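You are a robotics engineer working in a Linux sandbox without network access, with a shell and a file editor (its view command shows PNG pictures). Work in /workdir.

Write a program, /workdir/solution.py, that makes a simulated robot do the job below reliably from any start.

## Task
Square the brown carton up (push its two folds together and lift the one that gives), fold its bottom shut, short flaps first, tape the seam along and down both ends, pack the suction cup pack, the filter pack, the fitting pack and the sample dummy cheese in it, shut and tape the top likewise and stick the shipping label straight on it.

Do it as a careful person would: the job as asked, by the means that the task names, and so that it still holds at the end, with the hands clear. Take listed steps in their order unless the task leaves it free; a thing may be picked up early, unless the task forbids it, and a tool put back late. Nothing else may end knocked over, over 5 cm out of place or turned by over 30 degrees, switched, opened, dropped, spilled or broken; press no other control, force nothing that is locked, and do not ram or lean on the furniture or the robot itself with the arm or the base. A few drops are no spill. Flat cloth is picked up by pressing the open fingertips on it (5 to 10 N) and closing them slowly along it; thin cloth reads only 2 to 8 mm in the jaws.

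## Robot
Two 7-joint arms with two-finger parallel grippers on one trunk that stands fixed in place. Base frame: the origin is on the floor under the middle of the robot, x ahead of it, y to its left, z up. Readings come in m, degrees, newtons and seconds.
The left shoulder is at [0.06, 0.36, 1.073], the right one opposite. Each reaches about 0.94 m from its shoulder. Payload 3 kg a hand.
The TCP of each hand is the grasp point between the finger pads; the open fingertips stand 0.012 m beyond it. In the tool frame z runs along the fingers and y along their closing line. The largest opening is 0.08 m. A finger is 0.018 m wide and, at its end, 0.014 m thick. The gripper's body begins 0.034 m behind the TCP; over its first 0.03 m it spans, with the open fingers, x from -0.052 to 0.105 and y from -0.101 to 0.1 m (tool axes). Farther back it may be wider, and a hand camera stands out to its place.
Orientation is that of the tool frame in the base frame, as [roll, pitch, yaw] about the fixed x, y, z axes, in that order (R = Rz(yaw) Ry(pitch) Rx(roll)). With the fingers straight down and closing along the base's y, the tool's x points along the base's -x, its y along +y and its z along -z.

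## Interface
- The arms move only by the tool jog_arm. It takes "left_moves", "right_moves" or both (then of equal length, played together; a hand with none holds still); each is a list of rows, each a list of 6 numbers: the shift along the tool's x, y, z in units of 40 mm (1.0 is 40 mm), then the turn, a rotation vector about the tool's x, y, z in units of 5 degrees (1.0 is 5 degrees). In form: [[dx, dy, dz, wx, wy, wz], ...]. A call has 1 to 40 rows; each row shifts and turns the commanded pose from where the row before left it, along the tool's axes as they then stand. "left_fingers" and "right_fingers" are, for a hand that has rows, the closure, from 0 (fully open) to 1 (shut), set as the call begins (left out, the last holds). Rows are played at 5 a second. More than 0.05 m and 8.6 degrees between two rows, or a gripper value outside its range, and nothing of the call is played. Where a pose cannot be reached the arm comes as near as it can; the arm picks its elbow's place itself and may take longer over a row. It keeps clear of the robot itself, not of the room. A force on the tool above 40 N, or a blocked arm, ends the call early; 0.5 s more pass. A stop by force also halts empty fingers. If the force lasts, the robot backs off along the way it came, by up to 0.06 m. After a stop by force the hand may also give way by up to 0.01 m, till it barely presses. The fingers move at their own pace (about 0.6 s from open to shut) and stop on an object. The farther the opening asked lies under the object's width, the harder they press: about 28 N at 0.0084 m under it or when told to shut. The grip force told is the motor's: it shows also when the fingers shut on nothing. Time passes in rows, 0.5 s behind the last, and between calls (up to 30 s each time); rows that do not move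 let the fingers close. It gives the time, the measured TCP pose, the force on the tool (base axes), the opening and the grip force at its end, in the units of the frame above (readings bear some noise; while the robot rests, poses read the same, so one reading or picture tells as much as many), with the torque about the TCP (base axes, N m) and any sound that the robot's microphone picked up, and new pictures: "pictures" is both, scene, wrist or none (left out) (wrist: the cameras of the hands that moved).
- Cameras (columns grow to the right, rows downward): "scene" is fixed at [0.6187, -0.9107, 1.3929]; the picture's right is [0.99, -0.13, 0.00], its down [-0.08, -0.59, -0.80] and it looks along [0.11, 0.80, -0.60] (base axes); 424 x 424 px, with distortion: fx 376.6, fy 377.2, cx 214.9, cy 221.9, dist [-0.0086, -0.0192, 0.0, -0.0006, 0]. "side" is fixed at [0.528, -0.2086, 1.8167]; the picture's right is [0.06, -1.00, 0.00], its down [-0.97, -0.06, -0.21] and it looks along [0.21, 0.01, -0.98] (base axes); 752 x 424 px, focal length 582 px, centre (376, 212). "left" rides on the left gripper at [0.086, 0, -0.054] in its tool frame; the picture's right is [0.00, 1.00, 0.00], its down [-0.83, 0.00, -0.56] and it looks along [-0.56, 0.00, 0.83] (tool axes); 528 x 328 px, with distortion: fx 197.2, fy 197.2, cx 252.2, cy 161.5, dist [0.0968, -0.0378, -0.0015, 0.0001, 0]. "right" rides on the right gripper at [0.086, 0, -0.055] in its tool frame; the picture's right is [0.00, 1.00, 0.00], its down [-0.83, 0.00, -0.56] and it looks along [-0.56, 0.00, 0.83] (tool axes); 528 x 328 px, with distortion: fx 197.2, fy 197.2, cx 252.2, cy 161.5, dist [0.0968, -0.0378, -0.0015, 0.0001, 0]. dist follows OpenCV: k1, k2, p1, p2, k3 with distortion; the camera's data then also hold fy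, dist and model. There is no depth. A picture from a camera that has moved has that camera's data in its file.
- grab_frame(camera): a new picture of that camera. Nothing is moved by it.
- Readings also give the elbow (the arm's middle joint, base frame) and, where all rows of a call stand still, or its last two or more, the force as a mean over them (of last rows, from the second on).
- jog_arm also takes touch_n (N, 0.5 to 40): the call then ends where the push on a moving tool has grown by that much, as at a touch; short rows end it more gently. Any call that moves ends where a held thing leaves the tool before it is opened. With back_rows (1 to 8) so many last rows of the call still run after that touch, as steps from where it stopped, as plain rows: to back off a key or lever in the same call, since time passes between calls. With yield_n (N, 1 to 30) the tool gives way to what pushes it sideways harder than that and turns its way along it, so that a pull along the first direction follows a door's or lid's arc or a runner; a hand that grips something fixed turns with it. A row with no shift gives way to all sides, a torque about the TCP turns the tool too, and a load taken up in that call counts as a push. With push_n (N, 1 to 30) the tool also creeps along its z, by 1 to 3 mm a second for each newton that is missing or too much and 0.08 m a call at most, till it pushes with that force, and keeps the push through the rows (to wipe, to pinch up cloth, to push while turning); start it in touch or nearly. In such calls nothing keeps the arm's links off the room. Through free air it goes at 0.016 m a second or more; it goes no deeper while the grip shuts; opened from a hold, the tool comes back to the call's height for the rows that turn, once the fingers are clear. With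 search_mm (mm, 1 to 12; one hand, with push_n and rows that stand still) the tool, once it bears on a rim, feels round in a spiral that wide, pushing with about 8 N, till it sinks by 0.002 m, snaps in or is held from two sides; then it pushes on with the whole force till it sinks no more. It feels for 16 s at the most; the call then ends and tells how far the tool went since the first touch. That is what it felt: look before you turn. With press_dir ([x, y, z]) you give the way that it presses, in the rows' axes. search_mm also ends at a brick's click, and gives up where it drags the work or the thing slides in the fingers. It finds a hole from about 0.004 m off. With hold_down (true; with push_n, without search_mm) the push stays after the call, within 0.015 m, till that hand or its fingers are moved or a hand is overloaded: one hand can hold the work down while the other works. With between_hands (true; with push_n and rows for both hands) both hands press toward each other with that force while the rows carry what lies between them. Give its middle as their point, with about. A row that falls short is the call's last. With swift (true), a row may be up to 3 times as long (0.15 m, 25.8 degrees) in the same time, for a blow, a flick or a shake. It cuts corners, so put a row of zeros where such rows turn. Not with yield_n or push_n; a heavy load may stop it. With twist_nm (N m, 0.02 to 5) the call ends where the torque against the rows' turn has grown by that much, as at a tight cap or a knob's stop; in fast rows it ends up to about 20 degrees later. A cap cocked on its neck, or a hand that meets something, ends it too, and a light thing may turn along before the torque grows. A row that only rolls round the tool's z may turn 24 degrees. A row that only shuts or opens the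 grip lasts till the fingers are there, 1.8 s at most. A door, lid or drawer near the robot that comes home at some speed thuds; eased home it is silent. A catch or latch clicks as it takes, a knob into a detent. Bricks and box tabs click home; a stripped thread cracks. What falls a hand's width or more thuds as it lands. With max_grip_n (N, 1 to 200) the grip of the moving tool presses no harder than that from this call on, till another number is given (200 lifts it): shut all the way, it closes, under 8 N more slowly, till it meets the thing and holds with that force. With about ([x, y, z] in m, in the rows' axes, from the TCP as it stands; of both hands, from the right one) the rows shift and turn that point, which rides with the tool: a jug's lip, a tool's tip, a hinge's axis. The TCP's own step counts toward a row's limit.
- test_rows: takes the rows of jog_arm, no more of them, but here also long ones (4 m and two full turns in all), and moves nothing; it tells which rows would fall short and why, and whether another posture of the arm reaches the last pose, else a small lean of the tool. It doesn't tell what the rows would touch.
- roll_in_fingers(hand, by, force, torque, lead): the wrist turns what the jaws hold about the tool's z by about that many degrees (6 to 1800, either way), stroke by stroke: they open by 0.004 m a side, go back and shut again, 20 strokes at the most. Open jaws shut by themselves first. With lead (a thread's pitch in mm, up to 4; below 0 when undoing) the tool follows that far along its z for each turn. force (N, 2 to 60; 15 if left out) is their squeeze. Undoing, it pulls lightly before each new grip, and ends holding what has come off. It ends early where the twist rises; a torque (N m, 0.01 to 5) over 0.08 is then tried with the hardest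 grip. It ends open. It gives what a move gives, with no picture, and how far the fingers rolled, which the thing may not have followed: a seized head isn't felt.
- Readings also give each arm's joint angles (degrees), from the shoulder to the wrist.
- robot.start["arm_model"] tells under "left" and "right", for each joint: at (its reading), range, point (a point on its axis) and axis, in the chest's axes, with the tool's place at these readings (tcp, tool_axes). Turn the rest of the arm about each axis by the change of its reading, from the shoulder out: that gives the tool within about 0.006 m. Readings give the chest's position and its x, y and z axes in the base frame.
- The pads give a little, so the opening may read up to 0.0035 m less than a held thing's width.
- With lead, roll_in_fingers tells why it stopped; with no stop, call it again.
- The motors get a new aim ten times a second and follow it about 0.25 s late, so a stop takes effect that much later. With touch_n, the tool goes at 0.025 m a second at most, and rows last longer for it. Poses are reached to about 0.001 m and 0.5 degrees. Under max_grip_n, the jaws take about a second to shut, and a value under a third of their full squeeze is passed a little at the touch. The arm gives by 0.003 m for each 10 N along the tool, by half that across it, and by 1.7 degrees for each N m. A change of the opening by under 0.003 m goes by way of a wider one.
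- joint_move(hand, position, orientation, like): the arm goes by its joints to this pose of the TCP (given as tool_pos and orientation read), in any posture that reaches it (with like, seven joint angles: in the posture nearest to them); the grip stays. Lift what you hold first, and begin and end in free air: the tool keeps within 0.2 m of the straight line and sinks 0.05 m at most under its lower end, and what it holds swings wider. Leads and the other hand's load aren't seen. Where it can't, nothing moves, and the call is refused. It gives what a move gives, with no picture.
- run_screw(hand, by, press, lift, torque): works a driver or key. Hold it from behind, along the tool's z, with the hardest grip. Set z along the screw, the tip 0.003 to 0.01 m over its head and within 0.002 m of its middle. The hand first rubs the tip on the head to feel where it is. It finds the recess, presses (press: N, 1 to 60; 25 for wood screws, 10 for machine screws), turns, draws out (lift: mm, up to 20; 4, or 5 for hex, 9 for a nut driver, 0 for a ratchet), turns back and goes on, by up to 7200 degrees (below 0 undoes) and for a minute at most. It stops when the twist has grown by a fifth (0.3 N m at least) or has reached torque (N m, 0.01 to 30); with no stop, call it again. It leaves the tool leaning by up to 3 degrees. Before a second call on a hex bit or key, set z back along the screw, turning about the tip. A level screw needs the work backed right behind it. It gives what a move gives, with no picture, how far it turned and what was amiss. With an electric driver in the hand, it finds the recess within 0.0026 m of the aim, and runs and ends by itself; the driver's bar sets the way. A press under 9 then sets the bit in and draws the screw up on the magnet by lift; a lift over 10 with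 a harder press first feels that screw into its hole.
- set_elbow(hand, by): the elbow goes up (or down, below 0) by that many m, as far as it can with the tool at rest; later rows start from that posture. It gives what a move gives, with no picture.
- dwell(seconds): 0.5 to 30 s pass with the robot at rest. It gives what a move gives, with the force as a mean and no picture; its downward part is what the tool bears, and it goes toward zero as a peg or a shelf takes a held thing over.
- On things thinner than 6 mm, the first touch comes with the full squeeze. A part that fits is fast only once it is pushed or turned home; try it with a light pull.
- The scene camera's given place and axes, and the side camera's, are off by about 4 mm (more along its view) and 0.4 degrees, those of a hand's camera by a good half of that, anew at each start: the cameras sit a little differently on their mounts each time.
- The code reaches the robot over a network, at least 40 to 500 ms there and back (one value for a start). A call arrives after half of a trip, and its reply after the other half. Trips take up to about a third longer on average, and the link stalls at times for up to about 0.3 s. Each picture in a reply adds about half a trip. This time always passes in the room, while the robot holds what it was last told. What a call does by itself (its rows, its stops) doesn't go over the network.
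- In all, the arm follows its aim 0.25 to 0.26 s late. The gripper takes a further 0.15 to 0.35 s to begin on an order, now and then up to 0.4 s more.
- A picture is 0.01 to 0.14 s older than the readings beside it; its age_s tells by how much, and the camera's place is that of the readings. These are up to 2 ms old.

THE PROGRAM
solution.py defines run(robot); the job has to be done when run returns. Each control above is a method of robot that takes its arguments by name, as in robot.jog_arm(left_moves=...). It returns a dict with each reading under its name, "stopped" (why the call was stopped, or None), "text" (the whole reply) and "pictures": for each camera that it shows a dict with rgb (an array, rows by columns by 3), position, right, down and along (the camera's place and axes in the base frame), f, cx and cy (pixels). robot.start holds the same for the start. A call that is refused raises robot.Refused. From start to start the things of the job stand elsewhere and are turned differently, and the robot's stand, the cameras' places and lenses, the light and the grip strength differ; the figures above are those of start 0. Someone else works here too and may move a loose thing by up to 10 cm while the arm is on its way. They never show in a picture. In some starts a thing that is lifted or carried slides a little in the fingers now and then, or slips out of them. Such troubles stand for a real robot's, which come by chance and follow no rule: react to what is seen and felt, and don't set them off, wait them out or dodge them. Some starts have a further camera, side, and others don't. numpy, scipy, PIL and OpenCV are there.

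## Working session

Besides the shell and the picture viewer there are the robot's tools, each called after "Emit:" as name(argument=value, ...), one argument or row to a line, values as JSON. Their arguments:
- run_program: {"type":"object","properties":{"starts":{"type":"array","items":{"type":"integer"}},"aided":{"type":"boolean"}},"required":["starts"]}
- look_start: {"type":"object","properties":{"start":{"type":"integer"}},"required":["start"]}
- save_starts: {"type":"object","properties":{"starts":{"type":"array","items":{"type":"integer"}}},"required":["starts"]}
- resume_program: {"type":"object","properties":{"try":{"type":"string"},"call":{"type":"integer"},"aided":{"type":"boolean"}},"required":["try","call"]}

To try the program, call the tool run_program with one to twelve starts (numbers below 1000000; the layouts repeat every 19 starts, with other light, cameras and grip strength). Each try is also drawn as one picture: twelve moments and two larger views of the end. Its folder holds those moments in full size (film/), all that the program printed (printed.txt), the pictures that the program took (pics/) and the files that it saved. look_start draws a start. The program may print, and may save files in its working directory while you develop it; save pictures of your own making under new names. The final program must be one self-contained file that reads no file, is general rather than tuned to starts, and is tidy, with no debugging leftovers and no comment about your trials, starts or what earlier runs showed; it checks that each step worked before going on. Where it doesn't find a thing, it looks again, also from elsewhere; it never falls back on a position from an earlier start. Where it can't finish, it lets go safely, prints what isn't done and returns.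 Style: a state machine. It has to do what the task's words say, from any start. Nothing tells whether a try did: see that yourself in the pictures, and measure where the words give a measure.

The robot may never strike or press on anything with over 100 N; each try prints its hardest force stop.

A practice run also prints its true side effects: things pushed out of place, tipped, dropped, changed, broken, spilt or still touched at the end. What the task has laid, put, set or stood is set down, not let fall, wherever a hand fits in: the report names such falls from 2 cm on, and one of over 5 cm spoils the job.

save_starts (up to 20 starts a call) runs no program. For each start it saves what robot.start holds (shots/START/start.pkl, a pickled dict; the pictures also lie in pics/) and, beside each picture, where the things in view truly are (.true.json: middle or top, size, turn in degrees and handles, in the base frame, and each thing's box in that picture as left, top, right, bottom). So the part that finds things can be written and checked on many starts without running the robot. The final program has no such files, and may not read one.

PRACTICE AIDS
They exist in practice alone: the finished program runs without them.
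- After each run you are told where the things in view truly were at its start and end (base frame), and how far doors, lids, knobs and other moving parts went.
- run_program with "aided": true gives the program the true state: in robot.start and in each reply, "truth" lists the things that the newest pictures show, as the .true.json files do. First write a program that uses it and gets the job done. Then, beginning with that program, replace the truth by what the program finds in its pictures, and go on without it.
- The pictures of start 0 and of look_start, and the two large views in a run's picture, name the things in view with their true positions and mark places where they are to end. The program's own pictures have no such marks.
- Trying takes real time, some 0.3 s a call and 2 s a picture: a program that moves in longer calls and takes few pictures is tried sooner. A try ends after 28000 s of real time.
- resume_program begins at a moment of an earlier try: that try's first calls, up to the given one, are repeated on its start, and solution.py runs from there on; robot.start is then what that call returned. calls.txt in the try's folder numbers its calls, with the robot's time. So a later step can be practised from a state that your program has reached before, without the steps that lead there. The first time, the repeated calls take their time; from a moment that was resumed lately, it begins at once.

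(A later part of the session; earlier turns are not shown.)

```bash
cd /workdir && sed -n 480,970p src/p6_job.py
```

```text
            raise Setback("the carton doesn't stay square")

        def pinches(place, skew, lift=0.0):
            half = self.WIDTH / 2 * heading(place.yaw + 90 + skew)
            left = pointing(place.at(-0.076, 0, 0.05 + lift) + half, place.along, 66)
            return left, pointing(place.at(0.08, 0, 0.05 + lift) - half, -place.along, 92)

        def sheared(skew, lift=0.005):
            return pinches(Place(at_height(spot.p, box.p[2]) - self.WIDTH / 2 * max(sin(skew), 0) * X, 0.0), skew, lift)

        left, right = pinches(box, shear)
        self.travel(left=arms.within_reach("left", left.up(0.045)), right=right.up(0.045), lf=0.55, rf=0.55)
        self.reach_in(left=left, right=right, force=3)
        arms.move(left=[left] * 4, right=[right] * 4, lf=1, rf=1)
        for hand in HANDS:
            self.check_card(hand)
        beyond = 44 if shear < -9 else np.clip(-3 * shear, -12, 16) if abs(shear) > 3 else 0
        arms.move(*zip(pinches(box, shear, 0.005), *map(sheared, np.linspace(shear, beyond, 9))), step=0.01, turn=3)
        arms.wait(12)
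        arms.move(*zip(*map(sheared, np.linspace(beyond, 1, 7)), sheared(1, -0.001)), step=0.01, turn=3)
        arms.move(*([pose] * 4 for pose in sheared(1, -0.001)), lf=0.65, rf=0.65)
        arms.move(*(arms.within_reach(hand, pose) for hand, pose in zip(HANDS, sheared(1, 0.05))), step=0.015)
        self.box, self.skew = Place(at_height(spot.p, box.p[2]), 0.0), 0.0
        return self.true_up

    # ------------------------------------------------------------ shutting the flaps

    def spread_flaps(self):
        """Bends both long flaps outward, out of the way of the hands."""
        arms, box = self.arms, self.box
        stages = ((20, 60), (-10, 62), (-40, 66), (-65, 72), (-90, 80), (-112, 85))
        left, right = ([on_long_flap(box, hand, -0.015, fold, 0.058, dip, -1) for fold, dip in stages] for hand in HANDS)
        self.travel(left=arms.within_reach("left", left[0].up(0.035)), right=right[0].up(0.035), lf=0.4, rf=0.4)
        self.reach_in(left=left[0], right=right[0], force=8)
        arms.move(left, right, step=0.01)
        if min(arms.force(hand)[2] for hand in HANDS) < 2:
            raise Setback("a long flap was missed")
        self.flaps = "spread"
        arms.move(left=arms.within_reach("left", left[-1].up(0.08)), right=right[-1].up(0.08), step=0.02)
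        return self.pack if self.upright else self.fold_short_flaps

    def fold_short_flaps(self):
        """Folds both short flaps in, as far beyond level as there is room for, so that they stay down."""
        arms, box = self.arms, self.box
        stages = [(-15, 0.052), (10, 0.05), (35, 0.045), (60, 0.04), (85, 0.036)]
        stages += [(103, 0.035)] if self.upright else [(105, 0.033), (118, 0.032)]
        left, right = ([on_short_flap(box, hand, *stage) for stage in stages] for hand in HANDS)
        before = left[0].shifted(-0.02 * box.along)
        self.stand_by(*HANDS)
        self.travel(left=before, lf=0.3)
        self.travel(right=right[0].up(0.035), rf=0.3)
        self.reach_in(left=left[0], right=right[0], force=4)
        self.flaps = "folding"
        arms.move(left[:5], right[:5], step=0.007, turn=4)
        arms.move(left[5:], right[5:], step=0.005, turn=4, touch_n=10)
        arms.wait(8 if self.upright else 2)
        if min(arms.force(hand)[2] for hand in HANDS) < 1.5:
            raise Setback("a short flap was missed")
        arms.move(left[-2:2:-1], right[-2:2:-1], step=0.012)
        arms.go("right", right[0].up(0.03), step=0.012)
        self.stand_by("right")
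        arms.go("left", before, step=0.012)
        return self.fold_left_flap

    def fold_left_flap(self):
        """The right hand holds both short flaps down while the left hand folds its long flap over them."""
        arms, box = self.arms, self.box
        way = long_flap_way(box, "left")
        holder = pointing(box.at(0, -0.045, -0.009), box.across, 90)
        self.travel(left=way[0].shifted(0.035 * box.across), right=holder.up(0.065), lf=0.7, rf=0)
        stopped = arms.go("right", holder, touch_n=18, step=0.005)
        if arms.pose("right").tip[2] > box.p[2] if stopped else arms.force("right")[2] < 1.5:
            raise Setback("the short flaps are not under the fingers")
        self.fold_down("left", way)
        arms.go("right", holder.up(0.08))
        return self.fold_right_flap

    def fold_right_flap(self):
        arms, box = self.arms, self.box
        way, left = long_flap_way(box, "right"), long_flap_way(box, "left")
        beside = way[0].shifted(-0.035 * box.across)
        arms.go("right", [beside.up(0.08), beside], 0)
        self.fold_down("right", way)
        arms.go("left", [*left[-3:3:-1], left[4].up(0.06)], step=0.018)
        return self.hold_flaps

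    def fold_down(self, hand, way):
        self.arms.go(hand, way[:5], 0.7, step=0.012)
        if self.arms.go(hand, way[5:], touch_n=16, step=0.005) or self.arms.force(hand)[2] < 2:
            raise Setback(f"the {hand} flap doesn't fold down")

    def hold_flaps(self):
        """The left hand holds both long flaps down at the near end, which frees the right hand."""
        arms, box = self.arms, self.box
        straddle = pointing(box.at(-0.082, 0, 0.006), box.along, 60)
        arc = ((0.022, 0.085), (0.022, 0.042), (0.014, 0.034), (0.0064, 0.024), (0.0016, 0.012), (0, 0.004))
        way = [straddle.shifted(aside * box.across + above * Z) for aside, above in arc]
        arms.go("left", way[0], 0.3, step=0.025)
        arms.go("left", way[1:], step=0.012)
        arms.press("left", 15, rows=12, hold_down=True)
        if abs(arms.pose("left").tip[2] - box.p[2] - 0.006) > 0.005:
            raise Setback("the long flaps don't go down level")
        self.flaps = "shut"
        view = pointing(box.at(0.04, 0, 0.14), box.across, 105)
        arms.go("right", [arms.aim["right"].shifted(0.05 * Z - 0.03 * box.across), view], 0)
        if not self.locate_box(self.look("right")):
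            raise Setback("the shut carton is not to be seen")
        return self.take_gun

    # ------------------------------------------------------------ taping

    def take_gun(self):
        arms = self.arms
        for _ in range(4):
            old, gun = self.site.gun, self.see_gun()
            self.site.gun = gun
            if norm(gun.p - old.p) < 0.02:
                break
        self.gun_home = self.gun_home or gun
        self.gun_tilt, self.gun_length = 41.0, 0.235
        grip = on_handle(gun.at(0, 0, 0.029), gun.along, Z, 22)
        self.travel_down("right", grip, 0.3)
        self.reach_in(right=grip)
        self.load = Grip("right", grip, 0.023)
        arms.grip("right", 1)
        self.check_grip()
        self.undone.setdefault("put the tape gun back")
        arms.go("right", [grip.up(0.03)] + [grip.up(0.11)] * 5, step=0.012)
        arms.true_up("right")
        self.load = self.load._replace(pose=on_handle(self.gun_home.at(0, 0, 0.029), self.gun_home.along, Z, 28))
        self.check_grip()
        return self.return_gun if self.flaps == "taped" else self.aim_gun

    def roller(self, a, h, lean):
        """The right hand's pose with the gun's roller over the seam, a from its middle and h above the rim."""
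        return on_gun(self.box.at(a, 0, h), -self.box.along, lean, self.gun_tilt, self.gun_length)

    def roller_offset(self):
        """The roller's place in the tool's axes."""
        model = self.roller(0, 0, 0)
        return model.R.T @ (self.box.p - model.p)

    def roller_place(self):
        """Where the roller is by the hand's readings: how far along the seam and how far above the rim."""
        hand = self.arms.pose("right")
        offset = hand.p + hand.R @ self.roller_offset() - self.box.p
        return offset @ self.box.along, offset[2]

    def gun_beside(self, a):
        """Two poses of the upright gun to the right of the carton: just above the table and just above the rim."""
        return [self.roller(a, h, 12).shifted(-0.15 * self.box.across) for h in (self.table + 0.06 - self.box.p[2], 0.04)]

    def swing_gun(self, start, goal):
        """Poses that turn the gun from start to goal while its head goes straight and so stays near the table."""
        offset, way = self.roller_offset(), []
        for f in np.linspace(0.125, 1, 8):
            R = self.arms.between("right", start, goal, f).R
            head = (1 - f) * (start.p + start.R @ offset) + f * (goal.p + goal.R @ offset)
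            way.append(self.arms.within_reach("right", Pose(head - R @ offset, R)))
        return way

    def roller_touch(self, a, h, lean, force):
        """Goes toward this place of the roller till it touches, and tells where that is."""
        if not self.arms.go("right", self.roller(a, h, lean), touch_n=force, step=0.003):
            raise Setback("the tape gun's roller has missed the carton")
        return self.roller_place()

    def aim_gun(self):
        """Brings the roller in line with the seam, as the left hand's camera sees it, and against the far end."""
        arms, box, roller = self.arms, self.box, self.roller
        low, high = self.gun_beside(0.07)
        way = [*self.swing_gun(arms.aim["right"], low), high, roller(0.1, 0.04, 12), roller(0.135, 0.03, 12)]
        arms.go("right", way, step=0.03, turn=7)
        for _ in range(4):
            aside = find_roller(self.look("left"), box.at(0.135, 0, 0.03), box.across)
            if aside is None or abs(aside) < 0.0025:
                break
            self.gun_tilt += np.degrees(aside / 0.209)
            arms.go("right", [roller(0.135, 0.03, 12)] * 2, turn=3)
        self.check_grip()
        if aside is None or abs(aside) > 0.005:
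            raise Setback("the tape gun's roller is not to be seen over the seam")
        depth = self.TAPE_LEG[self.upright]
        arms.go("right", [roller(0.135, -0.01, 10), roller(0.133, -depth, 4), roller(0.133, -depth, 4)], step=0.015)
        arms.heard.clear()
        self.box = Place(box.at(self.roller_touch(0.102, -depth, 4, 2)[0] - 0.1205), box.yaw)
        self.roller_height = 0.012
        return self.tape_far_half

    def roll_on_end(self, end, height, first_push, turn=0):
        """Rolls up or down the far (1) or near (-1) end to this height, and gives the roller's place there."""
        arms, box, start = self.arms, self.box, self.arms.aim["right"]
        a, h = self.roller_place()
        roller, inward, shift = box.at(a, 0, h), -end * box.along, np.zeros(3)
        # Under load the gun turns in the jaws, so the hand presses in the way that leaves the roller where it is.
        way = np.cross(box.across, roller - start.p)
        for rolled in (0, 0, 0, 0, 0.25, 0.5, 0.75, 1):
            push = -arms.force("right") @ inward
            if rolled or push < first_push:
                step = np.clip(0.0015 * (self.ROLLER_PUSH - push), -0.008, 0.0035)
                shift += step * (way / (way @ inward) if 1.5 < push < 9 else inward)
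                pose = start.turned(rot(box.across, -turn * rolled), roller).shifted(shift).up(rolled * (height - h))
                arms.go("right", [pose] * 4, step=0.005, turn=2)
        return box.at(a, 0, height)

    def roll(self, stations):
        """Rolls along the seam through these (place, lean), keeping the roller's push steady."""
        for a, lean in stations:
            self.arms.go("right", [self.roller(a, self.roller_height, lean)] * 4, step=0.008, turn=3)
            push = self.arms.force("right")[2] + self.GUN_WEIGHT
            self.roller_height += np.clip((push - 7.5) / 3500, -0.002, 0.002)

    def tape_runs(self):
        """Whether tape has been heard to unroll since it was last heard to snap."""
        return [sound for sound in self.arms.heard if sound in ("rip", "snap")][-1:] == ["rip"]

    def tape_far_half(self):
        """Draws the tape up the far end, round the edge and along the seam as far as the left hand allows."""
        arms = self.arms
        self.roll_on_end(1, -0.007, 5.3)
        arms.go("right", [self.roller(0.133, -0.007, 12)] * 2, step=0.008, turn=3)
        arms.true_up("right")
        way = [(0.122, 0.004), (0.118, 0.015), (0.108, 0.02), (0.099, 0.02)]
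        arms.go("right", [self.roller(a, h, 12) for a, h in way], step=0.005)
        self.gun_length += (self.roller_touch(0.099, 0.002, 12, 3)[1] - 0.0135) / cos(12)
        self.roll([(0.106, 12), (0.085, 12), (0.06, 12), (0.038, 12)])
        return self.shift_hold

    def shift_hold(self):
        """The left hand makes way for the gun and holds its flap from the side."""
        arms, box = self.arms, self.box
        beside = pointing(box.at(0, 0.058, 0.004), -box.across, 55)
        arms.true_up("left")
        lifted = arms.aim["left"].up(0.04)
        arms.go("left", [lifted, lifted.shifted(0.02 * Z + 0.12 * box.across - 0.03 * box.along),
                         beside.shifted(0.05 * (Z + box.across))])
        arms.true_up("left")
        arms.go("left", beside.up(0.008), step=0.02)
        arms.press("left", 15, hold_down=True)
        return self.tape_near_half

    def tape_near_half(self):
        self.roll([(0.015, 18), (-0.015, 27), (-0.045, 37), (-0.07, 45), (-0.09, 52), (-0.103, 55)])
        return self.cut_tape

    def cut_tape(self):
        """Takes the tape round the near edge and down the near end, and tips the gun till its blade cuts."""
        arms, box, roller = self.arms, self.box, self.roller
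        arc = [roller(-0.109 - 0.017 * sin(k), self.roller_height - 0.01 + 0.017 * cos(k), 55) for k in (20, 55, 90)]
        if arms.go("right", arc + [roller(-0.127, -0.011, 55)], touch_n=12, step=0.005):
            self.roller_height += 0.004
            raise Setback("the tape gun has caught on the carton's edge")
        self.roller_touch(-0.1, -0.011, 55, 2)
        pivot = self.roll_on_end(-1, -self.TAPE_LEG[self.upright], 2.5, 6)
        for turn in (6, 6, 4, 3, 3, 3):
            if self.tape_runs():
                tipped = arms.aim["right"].turned(rot(box.across, turn), pivot)
                arms.press("right", self.ROLLER_PUSH, toward=box.along, to=[tipped] * 3, step=0.006, turn=2)
        arms.go("right", arms.aim["right"].shifted(-0.04 * box.along), step=0.01)
        arms.true_up("right")
        if self.tape_runs():
            arms.go("right", [roller(-0.145, 0.03, 50), roller(-0.112, 0.025, 55)], step=0.012)
            raise Setback("the tape was not heard to snap")
        self.flaps = "taped"
        arms.true_up("left")
        lifted = arms.aim["left"].shifted(0.06 * Z + 0.03 * box.across)
        arms.move(left=[lifted, lifted.shifted(0.06 * Z + 0.12 * box.across)],
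                  right=[roller(-0.155, 0.0, 36), roller(-0.14, 0.06, 26)], step=0.025, turn=6)
        return self.return_gun

    def return_gun(self):
        """Lays the tape gun down where it was found, and looks whether it lies there."""
        arms, home = self.arms, self.gun_home
        arms.true_up("right")
        if self.holds("right"):
            rest, here, way = self.load.pose, arms.aim["right"], []
            if here.p[1] > self.box.p[1] - 0.12:
                low, high = self.gun_beside(0.0)
                here, way = low, [arms.within_reach("right", here.at_height(max(here.p[2], high.p[2]))), high, low]
            arms.go("right", way + self.swing_gun(here, rest.up(0.09)), step=0.03, turn=7)
            arms.go("right", rest.up(-0.006), touch_n=10, step=0.005)
            if arms.pose("right").p[2] - rest.p[2] > 0.02:
                raise Setback("the tape gun doesn't come down on the table")
            arms.grip("right", 0.3)
            arms.go("right", arms.aim["right"].up(0.1), step=0.025)
        self.load, self.site.gun = None, home
        gun = self.site.gun = self.see_gun()
        astray = norm(gun.at(0.1) - home.at(0.1)) > 0.035 or abs(gun.yaw - home.yaw) > 20
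        if not astray:
            self.done("put the tape gun back")
        if self.flaps != "taped" or astray and self.tries["take_gun"] < 8:
            return self.take_gun
        return self.check_tape

    def check_tape(self):
        """Looks at the seam from above and at both ends."""
        arms = self.arms
        contrasts = list(tape_contrast(self.see_box(), self.box, [(a, 0.002) for a in np.linspace(-0.095, 0.095, 11)]))
        for end in (-1, 1):
            view = pointing(self.box.at(0.095 * end, 0, 0.04), -end * self.box.along, 90)
            arms.go("right", [arms.within_reach("right", view.up(0.04)), view])
            contrasts += list(tape_contrast(self.look("right"), self.box, [(0.108 * end, -h) for h in (0.009, 0.028, 0.046)])[:2])
            arms.go("right", arms.within_reach("right", view.up(0.06)))
        if min(contrasts) < 0.2:
            raise Setback("tape is missing from the seam or from an end")
        self.done("shut and tape its top" if self.upright else "shut and tape its bottom")
        return self.take_label if self.upright else self.turn_over

    def turn_over(self):
        """Lifts the carton between both hands, turns it end over end and sets it on its taped bottom."""
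        arms, box = self.arms, self.box

        def both(half, dip, roll=0.0, lift=0.0, homeward=0.0):
            place = Place(box.p + homeward * at_height(self.spot.p - box.p, 0), (1 - homeward) * box.yaw)
            return [on_wall(place, hand, half, dip, roll).up(lift) for hand in HANDS]

        left, right = both(0.097, 40)
        self.travel(left=left, right=right, lf=0, rf=0)
        if not arms.move(*both(0.07, 40), touch_n=5, step=0.004):
            raise Setback("the carton is not between the hands")
        spans = [SIDE[hand] * (arms.pose(hand).p - pose.p) @ box.across for hand, pose in zip(HANDS, both(0, 40))]
        half = np.mean(spans) - 0.0025
        if abs(half - 0.0765) > 0.005:
            raise Setback("the hands are not on the carton's walls")
        drop = self.RIM[False] - self.RIM[True] - 0.004
        way = [both(half, 40)] * 2 + [both(half, 40 - 40 * f, 0, 0.1 * f) for f in np.linspace(0.1, 1, 10)]
        way += [both(half, 0, roll, 0.1, roll / 180) for roll in range(15, 181, 15)]
        way += [both(half, -32 * f, 180, 0.1 - (0.085 + drop) * f, 1) for f in np.linspace(0.1, 1, 10)]
        arms.move(*zip(*way), step=0.02, turn=6)
        if (arms.force("left") - arms.force("right")) @ box.across < 2.5:
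            raise Setback("the carton has slipped from between the hands")
        arms.move(*both(half, -32, 180, -drop - 0.012, 1), touch_n=2, step=0.003)
        self.flaps, self.skew, self.upright = "up", 0.0, True
        arms.move(*([arms.aim[hand].shifted(SIDE[hand] * d * Y) for d in (0.02, 0.04)] for hand in HANDS))
        self.cruise = self.table + 0.24
        self.box = Place(self.spot.at(0, 0, self.RIM[True]), 0.0)
        self.stand_by(*HANDS)
        return self.see_again

    # ------------------------------------------------------------ packing

    def berth(self, item):
        """Where an item is to stand in the carton: on the floor, else on the pile that it fills best or the lowest."""
        floor, options = self.table + self.FLOOR, []
        for end in (1, -1):
            place = Place(self.box.at(end * 0.037), self.box.yaw + 90 * (1 - end))
            rim = footprint(place, *item.spans) + item.aside * place.along
            under = [solid for solid in self.packed if solid.place.outside(rim, solid.half).min() < -0.002]
            base, cost = max(under, key=lambda solid: solid.top, default=None), 0
            if base:
                spare = self.box.p[2] - 0.0155 - base.top - item.size[2]
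                cost = (spare if spare > 0 else 1 - spare) + 0.5 * (base.place.outside(place.p, base.half) > 0)
            options.append((cost, Place(at_height(place.p, base.top if base else floor), place.yaw)))
        return min(options, key=lambda option: option[0])[1]

    def pack(self):
        """Brings the next item within the right hand's reach or, once it is, sets it into the carton."""
        arms, site, box = self.arms, self.site, self.box
        if not site.items:
            return self.fold_short_flaps
        if self.tries["pack"] > 30:
            raise Setback("packing makes no headway")
        item, solids = next(iter(site.items)), site.open_box(box)
        grip = site.packing_grip(item, box)
        if grip is None:
            move = site.carry(item, box, solids, solids, True) or site.slide(item, solids, solids)
            if move is None:
                site.items[item] = self.see_item(item)
                raise Setback(f"no hand can get at the {item.name}")
            self.shift_item(item, *move, solids)
            return self.pack
        grip = self.hover(item, grip)
        if grip is None:
            return self.pack
        self.pick(grip)
        berth = self.berth(item)
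        pose = pointing(berth.at(0, 0, item.size[2] - item.depth), berth.along, 90)
        self.travel(right=pose.at_height(box.p[2] + 0.125))
        self.check_grip()
        arms.go("right", pose.at_height(box.p[2] + 0.085))
        stacked = berth.p[2] > self.table + 0.02
        arms.go("right", pose.up(-0.003), touch_n=16 if stacked else 24, step=0.005)
        if arms.pose("right").p[2] - pose.p[2] > (0.012 if stacked else 0.032):
            raise Setback(f"the {item.name} doesn't go down into the carton")
        arms.grip("right", 1 - (grip.width + 0.012) / OPENING)
        self.load = None
        arms.go("right", pose.at_height(box.p[2] + 0.1), step=0.025)
        return self.check_packed

    def check_packed(self):
        """Looks whether the item whose turn it is lies in the carton, and notes the room that it takes there."""
        item = next(iter(self.site.items))
        berth = self.berth(item)
        shot = self.see_box(berth.along)
        floor = at_height(self.box.p, self.table + self.FLOOR)
        place = item.find([shot], at_height(floor, berth.p[2]), (0.085, 0.06)) or item.find([shot], floor, (0.085, 0.06))
        if place or item.glimpsed(shot, level_grid(floor + 0.04 * Z, (0.095, 0.065), 0.003)):
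            place = place or berth
            self.packed.append(Solid(place, item.half, place.p[2] + item.size[2]))
            del self.site.items[item]
            self.done("pack the " + item.name)
        return self.pack

    # ------------------------------------------------------------ the label

    def take_label(self):
        arms, site = self.arms, self.site
        hand, moved = site.label_plan(self.box, 0.018 if self.tries["take_label"] == 1 else 0.004)
        if norm(moved.p - self.box.p) > 0.01:
            self.push_aside(moved)
            return self.take_label
        old = site.label
        self.stand_by(OTHER[hand], beside=old.p[1])
        site.label = self.see_label([self.look_from(hand, old.p[0] - 0.06, old.p[1], self.table + 0.22)])
        if norm(site.label.p - old.p) > 0.02 and self.tries["take_label"] < 8:
            return self.take_label
        grip, way = site.label_grip(hand), site.label.along
        self.travel(**{hand: grip.shifted(-0.035 * way), hand[0] + "f": 0.5})
        self.reach_in(**{hand: grip}, force=4)
        arms.go(hand, [grip] * 6, 1)
        arms.go(hand, grip.shifted(0.07 * Z - 0.04 * way), step=0.006)
        self.labeller = hand
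        return self.lay_label

    def push_aside(self, goal):
        self.stand_by("left", beside=goal.p[1])
        self.travel(right=on_wall(self.box, "right", 0.095, 45), rf=0)
        self.arms.go("right", on_wall(goal, "right", 0.075, 45), step=0.008)
        self.arms.go("right", on_wall(goal, "right", 0.1, 45))
        self.box = goal
        self.see_box()

    def lay_label(self):
        """One hand lays the label's free end on the carton, and the other one's camera sees that it is straight."""
        arms, box, hand = self.arms, self.box, self.labeller
        presser, goal = OTHER[hand], box.at(0.031, LABEL_ASIDE)
        view = on_label(box, presser, 0.07, 0.065)
        lay = Pose(box.at(-0.052, LABEL_ASIDE, 0.036), frame(box.along - Z, SIDE[hand] * box.across))
        self.stand_by(presser, beside=box.p[1])
        self.travel(**{hand: lay.up(0.03)})
        arms.go(hand, lay, step=0.008)
        self.travel(**{presser: arms.within_reach(presser, view), presser[0] + "f": 0})
        for _ in range(3):
            end = LABEL_END.find([self.look(presser)], goal, (0.04, 0.04))
            if end is None:
                shot = self.look_from(presser, *self.site.label.at(-0.08)[:2], self.table + 0.24)
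                if LABEL.find([shot], self.site.label.p, (0.03, 0.03)):
                    raise Setback("the label has stayed on its feeder")
                self.travel(**{presser: arms.within_reach(presser, view)})
            if end is None or abs(end.yaw - box.yaw) < 3.5 and norm(end.p - goal) < 0.007:
                break
            better = lay.turned(rot(Z, box.yaw - end.yaw), end.p).shifted(goal - end.p)
            arms.go(hand, [lay.up(0.025), better.up(0.025), better], step=0.008, turn=4)
            lay = better
        return self.press_label

    def press_label(self):
        """The free hand presses the label's end on, the other one lets go, and the rest is pressed on."""
        arms, box, hand = self.arms, self.box, self.labeller
        presser, lay = OTHER[hand], arms.aim[hand]
        dab = partial(on_label, box, presser)
        arms.go(presser, dab(0.042, 0.025), 0.6 if hand == "left" else 0.95, step=0.015)
        if not arms.go(presser, dab(0.042, -0.01), touch_n=6, step=0.004):
            raise Setback("the carton's top is not to be felt")
        arms.press(presser, 8, rows=5, hold_down=True)
        arms.grip(hand, 0.85)
        arms.go(hand, lay.shifted(-0.04 * box.along), step=0.005)
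        arms.go(hand, lay.shifted(-0.05 * box.along + 0.03 * Z + 0.25 * SIDE[hand] * box.across))
        self.stand_by(hand, beside=box.p[1])
        arms.true_up(presser)
        for a in (0.042, 0, -0.04):
            arms.go(presser, [arms.aim[presser].at_height(box.p[2] + 0.04), dab(a, 0.014)], step=0.015)
            arms.go(presser, dab(a, -0.01), touch_n=8, step=0.003)
        arms.go(presser, arms.aim[presser].up(0.03), step=0.01)
        return self.check_label

    def check_label(self):
        shot = self.see_box()
        self.stand_by(*HANDS, beside=self.box.p[1])
        label = STUCK_LABEL.find([shot], self.box.p, (0.08, 0.06))
        if not label or abs(label.yaw - self.box.yaw) > 6:
            raise Setback("the label is not to be seen straight on the carton")
        self.done("stick the label on")
        return None


def run(robot):
    Job(robot).run()
```

```bash
cd /workdir && cat src/p2_shot.py && cat /tmp/ed.py && ls /tmp/*.py /tmp/*.pkl && cat src/dev1.py | sed -n 1,109p
```

```text
# ---------------------------------------------------------------- pictures

def level_grid(centre, half, pitch):
    """Points of a level grid, x growing along its rows and y along its columns."""
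    xs, ys = (pitch * np.arange(-round(h / pitch), round(h / pitch) + 1) for h in half)
    return np.asarray(centre, float) + xs[None, :, None] * X + ys[:, None, None] * Y


class Shot:
    """A picture from a hand's camera, white-balanced on the wooden table top."""

    WOOD = np.array([200.0, 152.0, 95.0])
    # log(red / green), log(blue / green) and how far they may stray
    TINTS = {"wood": (0.27, -0.45, 0.17), "plain": (0.0, -0.06, 0.25), "green": (-0.55, -0.4, 0.42),
             "blue": (-0.42, 0.42, 0.42), "orange": (0.56, -1.1, 0.42)}

    # The camera's drawn place and axes in the tool frame, and the outline (right, down; mm) that it would see
    # of an open finger's black pad at PAD_DEPTH.
    PLACE, AXES = np.array([0.0857, 0.0, -0.0546]), np.array([[0, 1, 0], [-0.827, 0, -0.562], [-0.562, 0, 0.827]])
    PAD = np.array([(48.3, 26.9), (37.9, 27.1), (37.4, 29.0), (37.9, 30.9), (36.3, 31.5), (35.8, 34.6), (36.4, 40.2),
                    (39.2, 42.6), (38.4, 44.7), (40.5, 51.0), (49.1, 51.3), (54.8, 40.9), (56.0, 40.7)])
    PAD_DEPTH = 0.095

    def __init__(self, picture, tool, mount=(0.0, 0.0, 0.0)):
        """mount: how far the camera sits from its drawn place, along its own axes."""
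        self.mount = np.asarray(mount, float)
        self.eye = tool.p + tool.R @ (self.PLACE + self.mount @ self.AXES)
        self.axes = np.array([picture[k] for k in ("right", "down", "along")], float)
        self.focal = np.array([picture["f"], picture.get("fy", picture["f"])], float)
        self.centre = np.array([picture["cx"], picture["cy"]], float) - 0.5
        self.distortion = list(picture.get("dist", [0.0] * 5))
        self.rgb = np.asarray(picture["rgb"], np.float32)
        self.seen = self._beside_fingers()
        self.colour = self.rgb
        self._maps = {}

    def _lens(self, local):
        depth = np.maximum(local[..., 2], 1e-3)
        x, y = local[..., 0] / depth, local[..., 1] / depth
        k1, k2, p1, p2, k3 = self.distortion
        r = np.minimum(x * x + y * y, 2.6)
        radial = 1 + k1 * r + k2 * r * r + k3 * r ** 3
        bent = [x * radial + 2 * p1 * x * y + p2 * (r + 2 * x * x), y * radial + p1 * (r + 2 * y * y) + 2 * p2 * x * y]
        return np.stack(bent, -1) * self.focal + self.centre

    def pixels(self, points):
        return self._lens((np.asarray(points, float) - self.eye) @ self.axes.T)

    def _beside_fingers(self):
        """1 where the picture is not hidden by the hand's own open fingers."""
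        seen = np.ones(self.rgb.shape[:2], np.float32)
        outlines = [[(0.036, 0.015), (0.058, 0.015), (0.036, -0.012), (0.062, -0.012)],
                    [(0.04, -0.005), (0.06, -0.005), (0.05, -0.05), (0.1, -0.05)]]
        for side in (1, -1):
            for outline in outlines:
                corners = np.array([(x, side * y, z) for x in (-0.012, 0.012) for y, z in outline])
                pixels = self._lens((corners - self.PLACE) @ self.AXES.T - self.mount)
                cv2.fillConvexPoly(seen, cv2.convexHull(np.round(pixels).astype(np.int32)), 0)
        return seen

    def _pad(self, side, mount):
        return self._lens(np.column_stack([self.PAD * (side, 1) / 1000, [self.PAD_DEPTH] * len(self.PAD)]) - mount)

    def find_mount(self, other):
        """Where the camera really sits, from where the open fingers' pads show in this picture and another."""
        def slopes(image):
            image = cv2.GaussianBlur(image.astype(np.float32), (0, 0), 1.0)
            return np.dstack([cv2.Sobel(image, cv2.CV_32F, 1, 0), cv2.Sobel(image, cv2.CV_32F, 0, 1)])

        picture = slopes(np.sqrt(np.maximum(self.rgb, other.rgb).mean(axis=2)))
        mount = np.zeros(3)
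        for reach in (24, 5):
            middles = []
            for side in (1, -1):
                outline = self._pad(side, mount)
                corner = np.floor(outline.min(axis=0)).astype(int) - 5
                width, height = np.ceil(outline.max(axis=0)).astype(int) + 6 - corner
                drawn = np.ones((8 * height, 8 * width), np.float32)
                cv2.fillPoly(drawn, [np.round(8 * (outline - corner) + 3.5).astype(np.int32)], 0)
                window = picture[corner[1] - reach:, corner[0] - reach:][:height + 2 * reach, :width + 2 * reach]
                match = cv2.matchTemplate(window, slopes(cv2.resize(drawn, (width, height), interpolation=cv2.INTER_AREA)),
                                          cv2.TM_CCORR)
                peak = cv2.minMaxLoc(cv2.resize(match, None, fx=8, fy=8, interpolation=cv2.INTER_CUBIC))[3]
                middles.append(outline.mean(axis=0) + (np.array(peak) - 3.5) / 8 - reach)
            mount = least_squares(lambda m: np.ravel([self._pad(side, m).mean(axis=0) - middle for side, middle
                                                      in zip((1, -1), middles)]), mount, x_scale=0.001).x
        return mount

    def sample(self, image, points):
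        """The image's values at these points in space (an array of rows by columns by 3); 0 outside."""
        uv = np.clip(self.pixels(points), -9, 9999).astype(np.float32)
        return cv2.remap(image, uv[..., 0], uv[..., 1], cv2.INTER_LINEAR, borderValue=0)

    def wood(self, table):
        """The colour that this picture gives the table top."""
        points = level_grid((0.74, -0.23, table), (0.16, 0.47), 0.005)
        rgb = self.sample(self.rgb, points)[self.sample(self.seen, points) > 0.99]
        warm = (rgb[:, 0] > 1.05 * rgb[:, 1]) & (rgb[:, 1] > 1.15 * rgb[:, 2]) & (rgb[:, 1] > 50)
        return np.median(rgb[warm], axis=0) if warm.sum() > 200 else self.WOOD

    def balance(self, wood):
        self.colour = self.rgb * (self.WOOD / wood).astype(np.float32)
        return self

    def map(self, name):
        """How much, from 0 to 1, each pixel is of this kind."""
        if name not in self._maps:
            logs = np.log(cv2.GaussianBlur(self.colour, (0, 0), 0.5) + 4)
            grey = logs.mean(axis=2)
            if name in self.TINTS:
                red, blue, spread = self.TINTS[name]
                stray = np.hypot(logs[..., 0] - logs[..., 1] - red, logs[..., 2] - logs[..., 1] - blue)
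                kind = np.exp(-(stray / spread) ** 4) * np.clip((grey - np.log(22)) / 0.5, 0, 1)
            elif name == "white":
                kind = self.map("plain") * np.clip((np.exp(grey) - 70) / 90, 0, 1)
            elif name == "black":
                kind = np.clip((110 - np.exp(logs[..., 0])) / 40, 0, 1) * (1 - self.map("wood"))
            else:
                around = cv2.morphologyEx(grey, cv2.MORPH_CLOSE, np.ones((9, 9), np.uint8))
                on_card = np.clip(3 * cv2.blur(self.map("wood"), (17, 17)) - 1.2, 0, 1)
                kind = np.clip((around - grey - 0.06) / 0.4, 0, 1) * on_card
            self._maps[name] = (kind * self.seen).astype(np.float32)
        return self._maps[name]

def sub(f,a,b,n=1):
    s=open(f).read(); assert s.count(a)>=1,(f,a); assert n!=1 or s.count(a)==1,(f,a,s.count(a)); open(f,'w').write(s.replace(a,b))
def between(f,a,b,new):
    s=open(f).read(); i=s.index(a); j=s.index(b,i+1) if b else len(s); open(f,'w').write(s[:i]+new+s[j:])
A,S,F,B,P,J,D=['/workdir/src/'+n+'.py' for n in 'p1_arms p2_shot p3_find p4_box p5_plan p6_job dev1'.split()]
/tmp/a.py
/tmp/b.py
/tmp/c.py
/tmp/ed.py
/tmp/ex.py
/tmp/gd.py
/tmp/inj.py
/tmp/lint.py
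/tmp/mv.py
/tmp/r.py
/tmp/snd.py
/tmp/t.py
/tmp/tumb.pkl
/tmp/w.py
/tmp/x.py
/tmp/x1.py

# ======== dev harness
import zlib
_orig_find=Pattern.find
def _logged_find(self,shots,centre,half,yaws=None):
    r=_orig_find(self,shots,centre,half,yaws)
    name={id(i.pattern):i.name for i in ITEMS}.get(id(self)) or {id(FLAT_CARTON):'brown carton',id(LABEL):'shipping label',id(STUCK_LABEL):'shipping label',id(LABEL_END):'label end'}.get(id(self))
    if name:
        t=TRUTH.get(name)
        if r is None: log('    find',name,'NONE')
        elif t:
            c=np.array(t['centre'])+(.075*heading(t['yaw']) if name=='brown carton' else 0)
            log('    find %s at %.3f %.3f yaw %.0f score %.2f err %.1f %.1f mm %.1f deg'%(name,*r.p[:2],r.yaw,r.score,*(1e3*(r.p-c)[:2]),wrap(r.yaw-t['yaw'],90)))
        else: log('    find %s at %.3f %.3f yaw %.0f score %.2f'%(name,*r.p[:2],r.yaw,r.score))
    return r
Pattern.find=_logged_find
def _wrap_tumbled(c):
    f=c.find_tumbled
    def g(self,*a):
        r=f(self,*a); t=TRUTH.get(self.name,{}); log('    tumbled',self.name,r and (r[0].p,round(r[0].yaw),round(r[0].score,2),r[1]),'| true',t.get('centre'),t.get('yaw'),t.get('tilt')); return r
    c.find_tumbled=g
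_wrap_tumbled(Pack); _wrap_tumbled(Cheese)
_orig_gun=find_gun
def find_gun(shots,centre,half):
    r=_orig_gun(shots,centre,half); t=TRUTH.get('blue tape gun')
    log('    find gun',r and (r.p,round(r.yaw,1),round(r.score,2)),t and (t.get('handles'),t['yaw'])); return r
_orig_roller=find_roller
def find_roller(*a):
    r=_orig_roller(*a); t=SPY[0].fresh.get('blue tape gun'); log('    roller',r,'tilt',SPY[0].job.gun_tilt,t and t.get('tilt')); return r
def true_box(T,rim):
    f,b=T['brown carton'],T['brown carton back wall']; F,B=np.array(f['centre']),np.array(b['centre'])
    yaw=wrap(f['yaw'],180); d=(B-F)*np.sign(B[1]-F[1]); c=(F+B)/2
    if 'brown carton left wall' in T: skew=(T['brown carton left wall']['now']-90)*(1 if rim>.88 else -1)
    else: skew=azimuth(d)-90-yaw
    return Place(at_height(c,rim),float(yaw+0)),float(skew)
def flapstr(new):
    c=new.get('brown carton',{})
    return ' '.join([str(c.get('centre')),'yaw',str(c.get('yaw')),'tilt',str(c.get('tilt'))]+sorted(''.join(w[0] for w in k.split()[2:4])+'='+str(round(v['now'])) for k,v in new.items() if 'now' in v))
_real_box=globals().get('find_box')
SPY=[None]
def find_box(shot,box,*a,**k):
    spy=SPY[0]; T=dict(spy.fresh)
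    if AIDED_BOX and not('brown carton' in T and 'brown carton back wall' in T):
        spy.grab_frame(camera='scene'); T.update(spy.fresh)
    ok='brown carton' in T and 'brown carton back wall' in T
    t=true_box(T,box.p[2]) if ok else None
    if ok: log('    truebox %s yaw %.1f skew %.1f |'%(t[0].p,t[0].yaw,t[1]),flapstr(T))
    if AIDED_BOX: return t
    r=_real_box(shot,box,*a,**k); log('    box %s yaw %.1f skew %.1f score %.2f'%(r[0].p,r[0].yaw,r[1],r[0].score),*a[1:]); return r
DEBUG_ANGLES=True
_cover=tape_contrast
def tape_contrast(*a):
    r=_cover(*a); log('    tape cover',np.round(r,2)); return r
_place=Job.roller_place
def _logged_place(self):
    r=_place(self); log('    rollerplace %.4f %.4f'%r); return r
Job.roller_place=_logged_place
_wait=Arms.wait
def _logged_wait(self,seconds):
    _wait(self,seconds)
    if TRUTH and DEBUG_ANGLES: angles(self)
Arms.wait=_logged_wait
def enc(x):
    if isinstance(x,Item): return ('#item',ITEMS.index(x))
    if isinstance(x,tuple) and hasattr(x,'_fields'): return ('#nt',type(x).__name__,[enc(v) for v in x])
    if isinstance(x,Site): return ('#site',{k:enc(v) for k,v in x.__dict__.items() if k not in('arms','grid')})
    if isinstance(x,Counter): return ('#cnt',dict(x))
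    if isinstance(x,dict): return ('#dict',[(enc(k),enc(v)) for k,v in x.items()])
    if isinstance(x,list): return [enc(v) for v in x]
    if isinstance(x,np.ndarray) and x.size>1000: return x.astype(np.float16)
    return x
def dec(x,job):
    if isinstance(x,tuple) and x and isinstance(x[0],str) and x[0].startswith('#'):
        if x[0]=='#item': return ITEMS[x[1]]
        if x[0]=='#nt': return globals()[x[1]](*[dec(v,job) for v in x[2]])
        if x[0]=='#cnt': return Counter(x[1])
        if x[0]=='#dict': return {dec(k,job):dec(v,job) for k,v in x[1]}
        s=Site.__new__(Site); s.__dict__={k:dec(v,job) for k,v in x[1].items()}; s.arms=job.arms; s.grid=level_grid((*s.MIDDLE,s.table),s.HALF,s.PITCH); return s
    if isinstance(x,list): return [dec(v,job) for v in x]
    if isinstance(x,np.ndarray) and x.dtype==np.float16: return x.astype(np.float32)
    return x
def run(robot):
    global BASE
    spy=SPY[0]=Spy(robot); names=[n for n in STATES]
    def wrapstate(n):
        f=getattr(Job,n)
        def g(self):
            call=spy.n+BASE
            key=n+('_top' if self.upright else '')
            spy.job=self; spy.state=key
            log('STATE',key,'call',call,'t=%.0f'%self.arms.reply['time'],_time.strftime('%H:%M:%S',_time.gmtime()))
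            d={k:enc(v) for k,v in self.__dict__.items() if k not in('robot','arms','survey')}
            open('state_%03d_%s.pkl'%(call,key),'wb').write(zlib.compress(pickle.dumps((n,call,d,enc(self.arms.aim)))))
            if key in STOP: return None
            try: return f(self)
            except (Setback,spy.Refused): raise
            except Exception: log('BUG',traceback.format_exc()); raise
        g.__name__=n; setattr(Job,n,g)
    for n in names: wrapstate(n)
    if RESUME:
        n,BASE,d,aim=pickle.loads(zlib.decompress(base64.b64decode(RESUME)))
        job=Job.__new__(Job); job.robot=spy
        if 'chest position' not in spy.start: spy.start['chest position']=[0,0,1.073]
        fresh=Job(spy); job.__dict__.update(fresh.__dict__); job.__dict__.update({k:dec(v,job) for k,v in d.items()}); job.arms.aim=dec(aim,job)
        job.survey=getattr(job,FIRST or n)
    else: job=Job(spy)
    try: job.run()
    except Exception: log(traceback.format_exc()); raise
    log('END t=%.0f calls %d'%(job.arms.reply['time'],spy.n+BASE))
```

```bash
cd /workdir && cat src/p1_arms.py
```

```text
"""Squares up a flat carton, shuts and tapes its bottom, packs it, shuts and tapes its top and labels it.

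The job is a state machine (class Job). Lengths are in metres, angles in degrees, forces in newtons,
and all places are in the base frame.
"""
import re
from collections import Counter
from copy import copy
from functools import partial
from itertools import product
from typing import NamedTuple

import cv2
import numpy as np
from scipy.optimize import least_squares
from scipy.spatial.transform import Rotation

X, Y, Z = np.eye(3)
HANDS = ("left", "right")
SIDE = {"left": 1, "right": -1}
OTHER = {"left": "right", "right": "left"}
OPENING = 0.08
TIP = 0.012
LIFT = 0.06
LABEL_ASIDE = -0.03


class Setback(Exception):
    """A step did not work out."""


# ---------------------------------------------------------------- geometry

def sin(angle):
    return np.sin(np.radians(angle))


def cos(angle):
    return np.cos(np.radians(angle))


def norm(v):
    return float(np.linalg.norm(v))


def unit(v):
    return np.asarray(v, float) / norm(v)


def rot(axis, angle):
    return Rotation.from_rotvec(unit(axis) * np.radians(angle)).as_matrix()


def heading(angle):
    return np.array([cos(angle), sin(angle), 0.0])


def azimuth(v):
    return np.degrees(np.arctan2(v[..., 1], v[..., 0]))


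def wrap(angle, period=360.0):
    return (angle + period / 2) % period - period / 2


def at_height(p, z):
    return np.array([p[0], p[1], z], float)


def frame(z, x_hint):
    """Tool axes with the fingers along z and the camera's side (x) as near to x_hint as can be."""
    z = unit(z)
    x = unit(x_hint - z * (x_hint @ z))
    return np.column_stack([x, np.cross(z, x), z])


class Pose(NamedTuple):
    """A TCP's place and its tool axes (as columns), or a stack of them."""
    p: np.ndarray
    R: np.ndarray

    def shifted(self, d):
        return Pose(self.p + d, self.R)

    def up(self, h):
        return self.shifted(h * Z)

    def at_height(self, z):
        return Pose(at_height(self.p, z), self.R)

    def turned(self, R, about):
        return Pose(about + R @ (self.p - about), R @ self.R)

    @property
    def tip(self):
        return self.p + TIP * self.R[:, 2]


def stack(poses):
    return Pose(np.array([pose.p for pose in poses]), np.array([pose.R for pose in poses]))


def pointing(tip, way, dip):
    """Fingertips at tip, pointing along the level direction way and dipped, the camera behind or below."""
    z = way * cos(dip) - Z * sin(dip)
    return Pose(tip - TIP * z, frame(z, -way * sin(dip) - Z * cos(dip)))


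# ---------------------------------------------------------------- arms

class Arms:
    """Moves the two arms along lists of poses and keeps their newest readings."""

    STRETCH, WRIST_OFFSET, HAND_LENGTH = 0.712, 0.088, 0.21
    ROLL_RANGE = (-209.0, 119.0)

    def __init__(self, robot):
        self.robot = robot
        self.reply = robot.start
        self.heard = []
        chest = np.array(robot.start["chest position"])
        self.shoulder = {h: chest + np.array([0.06, 0.36 * SIDE[h], 0.0]) for h in HANDS}
        self.aim = {h: self.pose(h) for h in HANDS}

    def pose(self, hand):
        R = Rotation.from_euler("xyz", self.reply[hand + "_orientation"], degrees=True).as_matrix()
        return Pose(np.array(self.reply[hand + "_tool_pos"], float), R)

    def force(self, hand):
        return np.array(self.reply[hand + "_contact_force"], float)

    def width(self, hand):
        return self.reply[hand + "_grip_width"]

    def joints(self, hand):
        return np.array(self.reply[hand + "_joint angles"], float)

    def slack(self, hand, pose):
        """How much farther the arm could stretch in this pose."""
        z = pose.R[..., 2]
        d = pose.p - self.HAND_LENGTH * z - self.shoulder[hand]
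        along = np.sum(d * z, axis=-1)
        return self.STRETCH - np.hypot(np.sqrt(np.sum(d * d, axis=-1) - along ** 2) - self.WRIST_OFFSET, along)

    def within_reach(self, hand, pose):
        """The pose, drawn in toward the shoulder if the arm would fall short of it."""
        while self.slack(hand, pose) < 0.006:
            pose = pose.shifted(0.003 * unit(self.shoulder[hand] + 0.2 * pose.R[:, 2] - pose.p))
        return pose

    def _roll(self, hand, pose):
        """About the angle that the arm's last joint takes."""
        x, z = pose.R[..., 0], pose.R[..., 2]
        spin = azimuth(x + z * x[..., 2:] / (1 - z[..., 2:]))
        middle = np.mean(self.ROLL_RANGE)
        return middle + wrap(SIDE[hand] * (spin - 180 - azimuth(pose.p - self.shoulder[hand])) - middle)

    def roll_margin(self, hand, pose):
        roll = self._roll(hand, pose)
        return np.minimum(roll - self.ROLL_RANGE[0], self.ROLL_RANGE[1] - roll)

    @staticmethod
    def _lean(pose):
        """The rotation vector that takes fingers from straight down to this pose's direction."""
        axis = np.cross(-Z, pose.R[:, 2])
        return unit(axis) * np.arctan2(norm(axis), -pose.R[2, 2]) if norm(axis) > 1e-9 else np.zeros(3)

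    def between(self, hand, a, b, f):
        """A pose part of the way from a to b, turning the way round that the wrist allows."""
        p = a.p + (b.p - a.p) * f
        turn = Rotation.from_matrix(a.R.T @ b.R)
        if turn.magnitude() < 0.6:
            return Pose(p, a.R @ Rotation.from_rotvec(turn.as_rotvec() * f).as_matrix())
        roll = (1 - f) * self._roll(hand, a) + f * self._roll(hand, b)
        spin = SIDE[hand] * roll + 180 + azimuth(p - self.shoulder[hand])
        lean = Rotation.from_rotvec((1 - f) * self._lean(a) + f * self._lean(b)).as_matrix()
        return Pose(p, lean @ frame(-Z, heading(spin)))

    def _rows_needed(self, hand, a, b, step, turn):
        axes = [self.between(hand, a, b, f).R for f in np.linspace(0, 1, 9)]
        angle = 8 * max(np.degrees(Rotation.from_matrix(r.T @ s).magnitude()) for r, s in zip(axes, axes[1:]))
        return max(1, int(np.ceil(max(norm(b.p - a.p) / step, angle / turn) - 0.02)))

    @staticmethod
    def _rows(start, poses):
        rows = []
        for a, b in zip([start] + poses, poses):
            turn = np.degrees(Rotation.from_matrix(a.R.T @ b.R).as_rotvec())
            rows.append([float(v) for v in (*(a.R.T @ (b.p - a.p) / 0.04), *(turn / 5))])
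        return rows

    def _take(self, reply):
        self.reply = reply
        for line in reply["text"].splitlines():
            if line.startswith("heard:"):
                self.heard += [sound.strip() for sound in line[6:].split(",")]

    def move(self, left=None, right=None, step=0.035, turn=7.5, lf=None, rf=None, spare=3, **options):
        """Moves through the given poses, both hands in step. True if a touch that was asked for ended it."""
        ways = {h: [w] if isinstance(w, Pose) else list(w) for h, w in zip(HANDS, (left, right)) if w is not None}
        paths = {h: [self.aim[h]] for h in ways}
        for i in range(max(len(w) for w in ways.values())):
            legs = {h: (paths[h][-1], w[min(i, len(w) - 1)]) for h, w in ways.items()}
            count = max(self._rows_needed(h, *leg, step, turn) for h, leg in legs.items())
            for h, leg in legs.items():
                paths[h] += [self.between(h, *leg, j / count) for j in range(1, count + 1)]
        for hand, closure in zip(HANDS, (lf, rf)):
            if closure is not None:
                options[hand + "_fingers"] = float(closure)
        for first in range(1, len(next(iter(paths.values()))), 40):
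            part = {h: path[first:first + 40] for h, path in paths.items()}
            rows = {h + "_moves": self._rows(self.aim[h], poses) for h, poses in part.items()}
            self._take(self.robot.jog_arm(**rows, **options))
            stopped, short = self.reply["stopped"], "out of reach" in self.reply["text"]
            for h, poses in part.items():
                adrift = stopped or short or "push_n" in options or norm(self.force(h)) < 2
                self.aim[h] = self.pose(h) if adrift else poses[-1]
            if stopped and "touch_n" in options and "as was asked" in stopped:
                return True
            if stopped:
                raise Setback(stopped)
            if short:
                rest = {h: path[first + self._nearly_reached(spare):] for h, path in paths.items()}
                return all(rest.values()) and self.move(**rest, step=step, turn=turn, spare=spare - 1, **options)
        return False

    def _nearly_reached(self, spare):
        """The number of the row that fell short, if it did so by so little that the move can go on."""
        misses = re.findall(r"row (\d+):.*?short by ([\d.]+) m and ([\d.]+) deg", self.reply["text"])
        if not spare or not misses or any(float(shift) > 0.008 or float(turn) > 4 for _, shift, turn in misses):
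            raise Setback("a pose was out of reach")
        return max(int(row) for row, _, _ in misses)

    def go(self, hand, way, closure=None, **options):
        return self.move(**{hand: way, hand[0] + "f": closure}, **options)

    def true_up(self, *hands):
        """Lets the next move start from the measured pose, which takes out what the arm was off by."""
        for hand in hands:
            self.aim[hand] = self.pose(hand)

    def grip(self, hand, closure, **options):
        self.go(hand, [self.aim[hand]] * 4, closure, **options)
        return self.width(hand)

    def press(self, hand, force, rows=8, toward=-Z, to=None, **options):
        """Presses with this force, standing still or moving on to the given poses."""
        way = [float(v) for v in self.aim[hand].R.T @ toward]
        self.go(hand, to or [self.aim[hand]] * rows, push_n=force, press_dir=way, **options)

    def wound(self, hand):
        q = self.joints(hand)
        return q[1] < 0 or abs(q[0]) > 55 or abs(q[2]) > 40 or abs(q[4]) > 100

    def swing_to(self, hand, pose):
        """Goes to a pose by the joints, into the posture with the elbow up and nothing wound."""
        first = -SIDE[hand] * azimuth(pose.p - self.shoulder[hand])
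        like = [float(first), 25.0, 0.0, 95.0, 0.0, 55.0, float(self._roll(hand, pose))]
        orientation = Rotation.from_matrix(pose.R).as_euler("xyz", degrees=True)
        self._take(self.robot.joint_move(hand=hand, position=[float(v) for v in pose.p],
                                         orientation=[float(v) for v in orientation], like=like))
        self.aim[hand] = self.pose(hand)
        if self.reply["stopped"]:
            raise Setback(self.reply["stopped"])

    def wait(self, seconds):
        self._take(self.robot.dwell(seconds=seconds))
```

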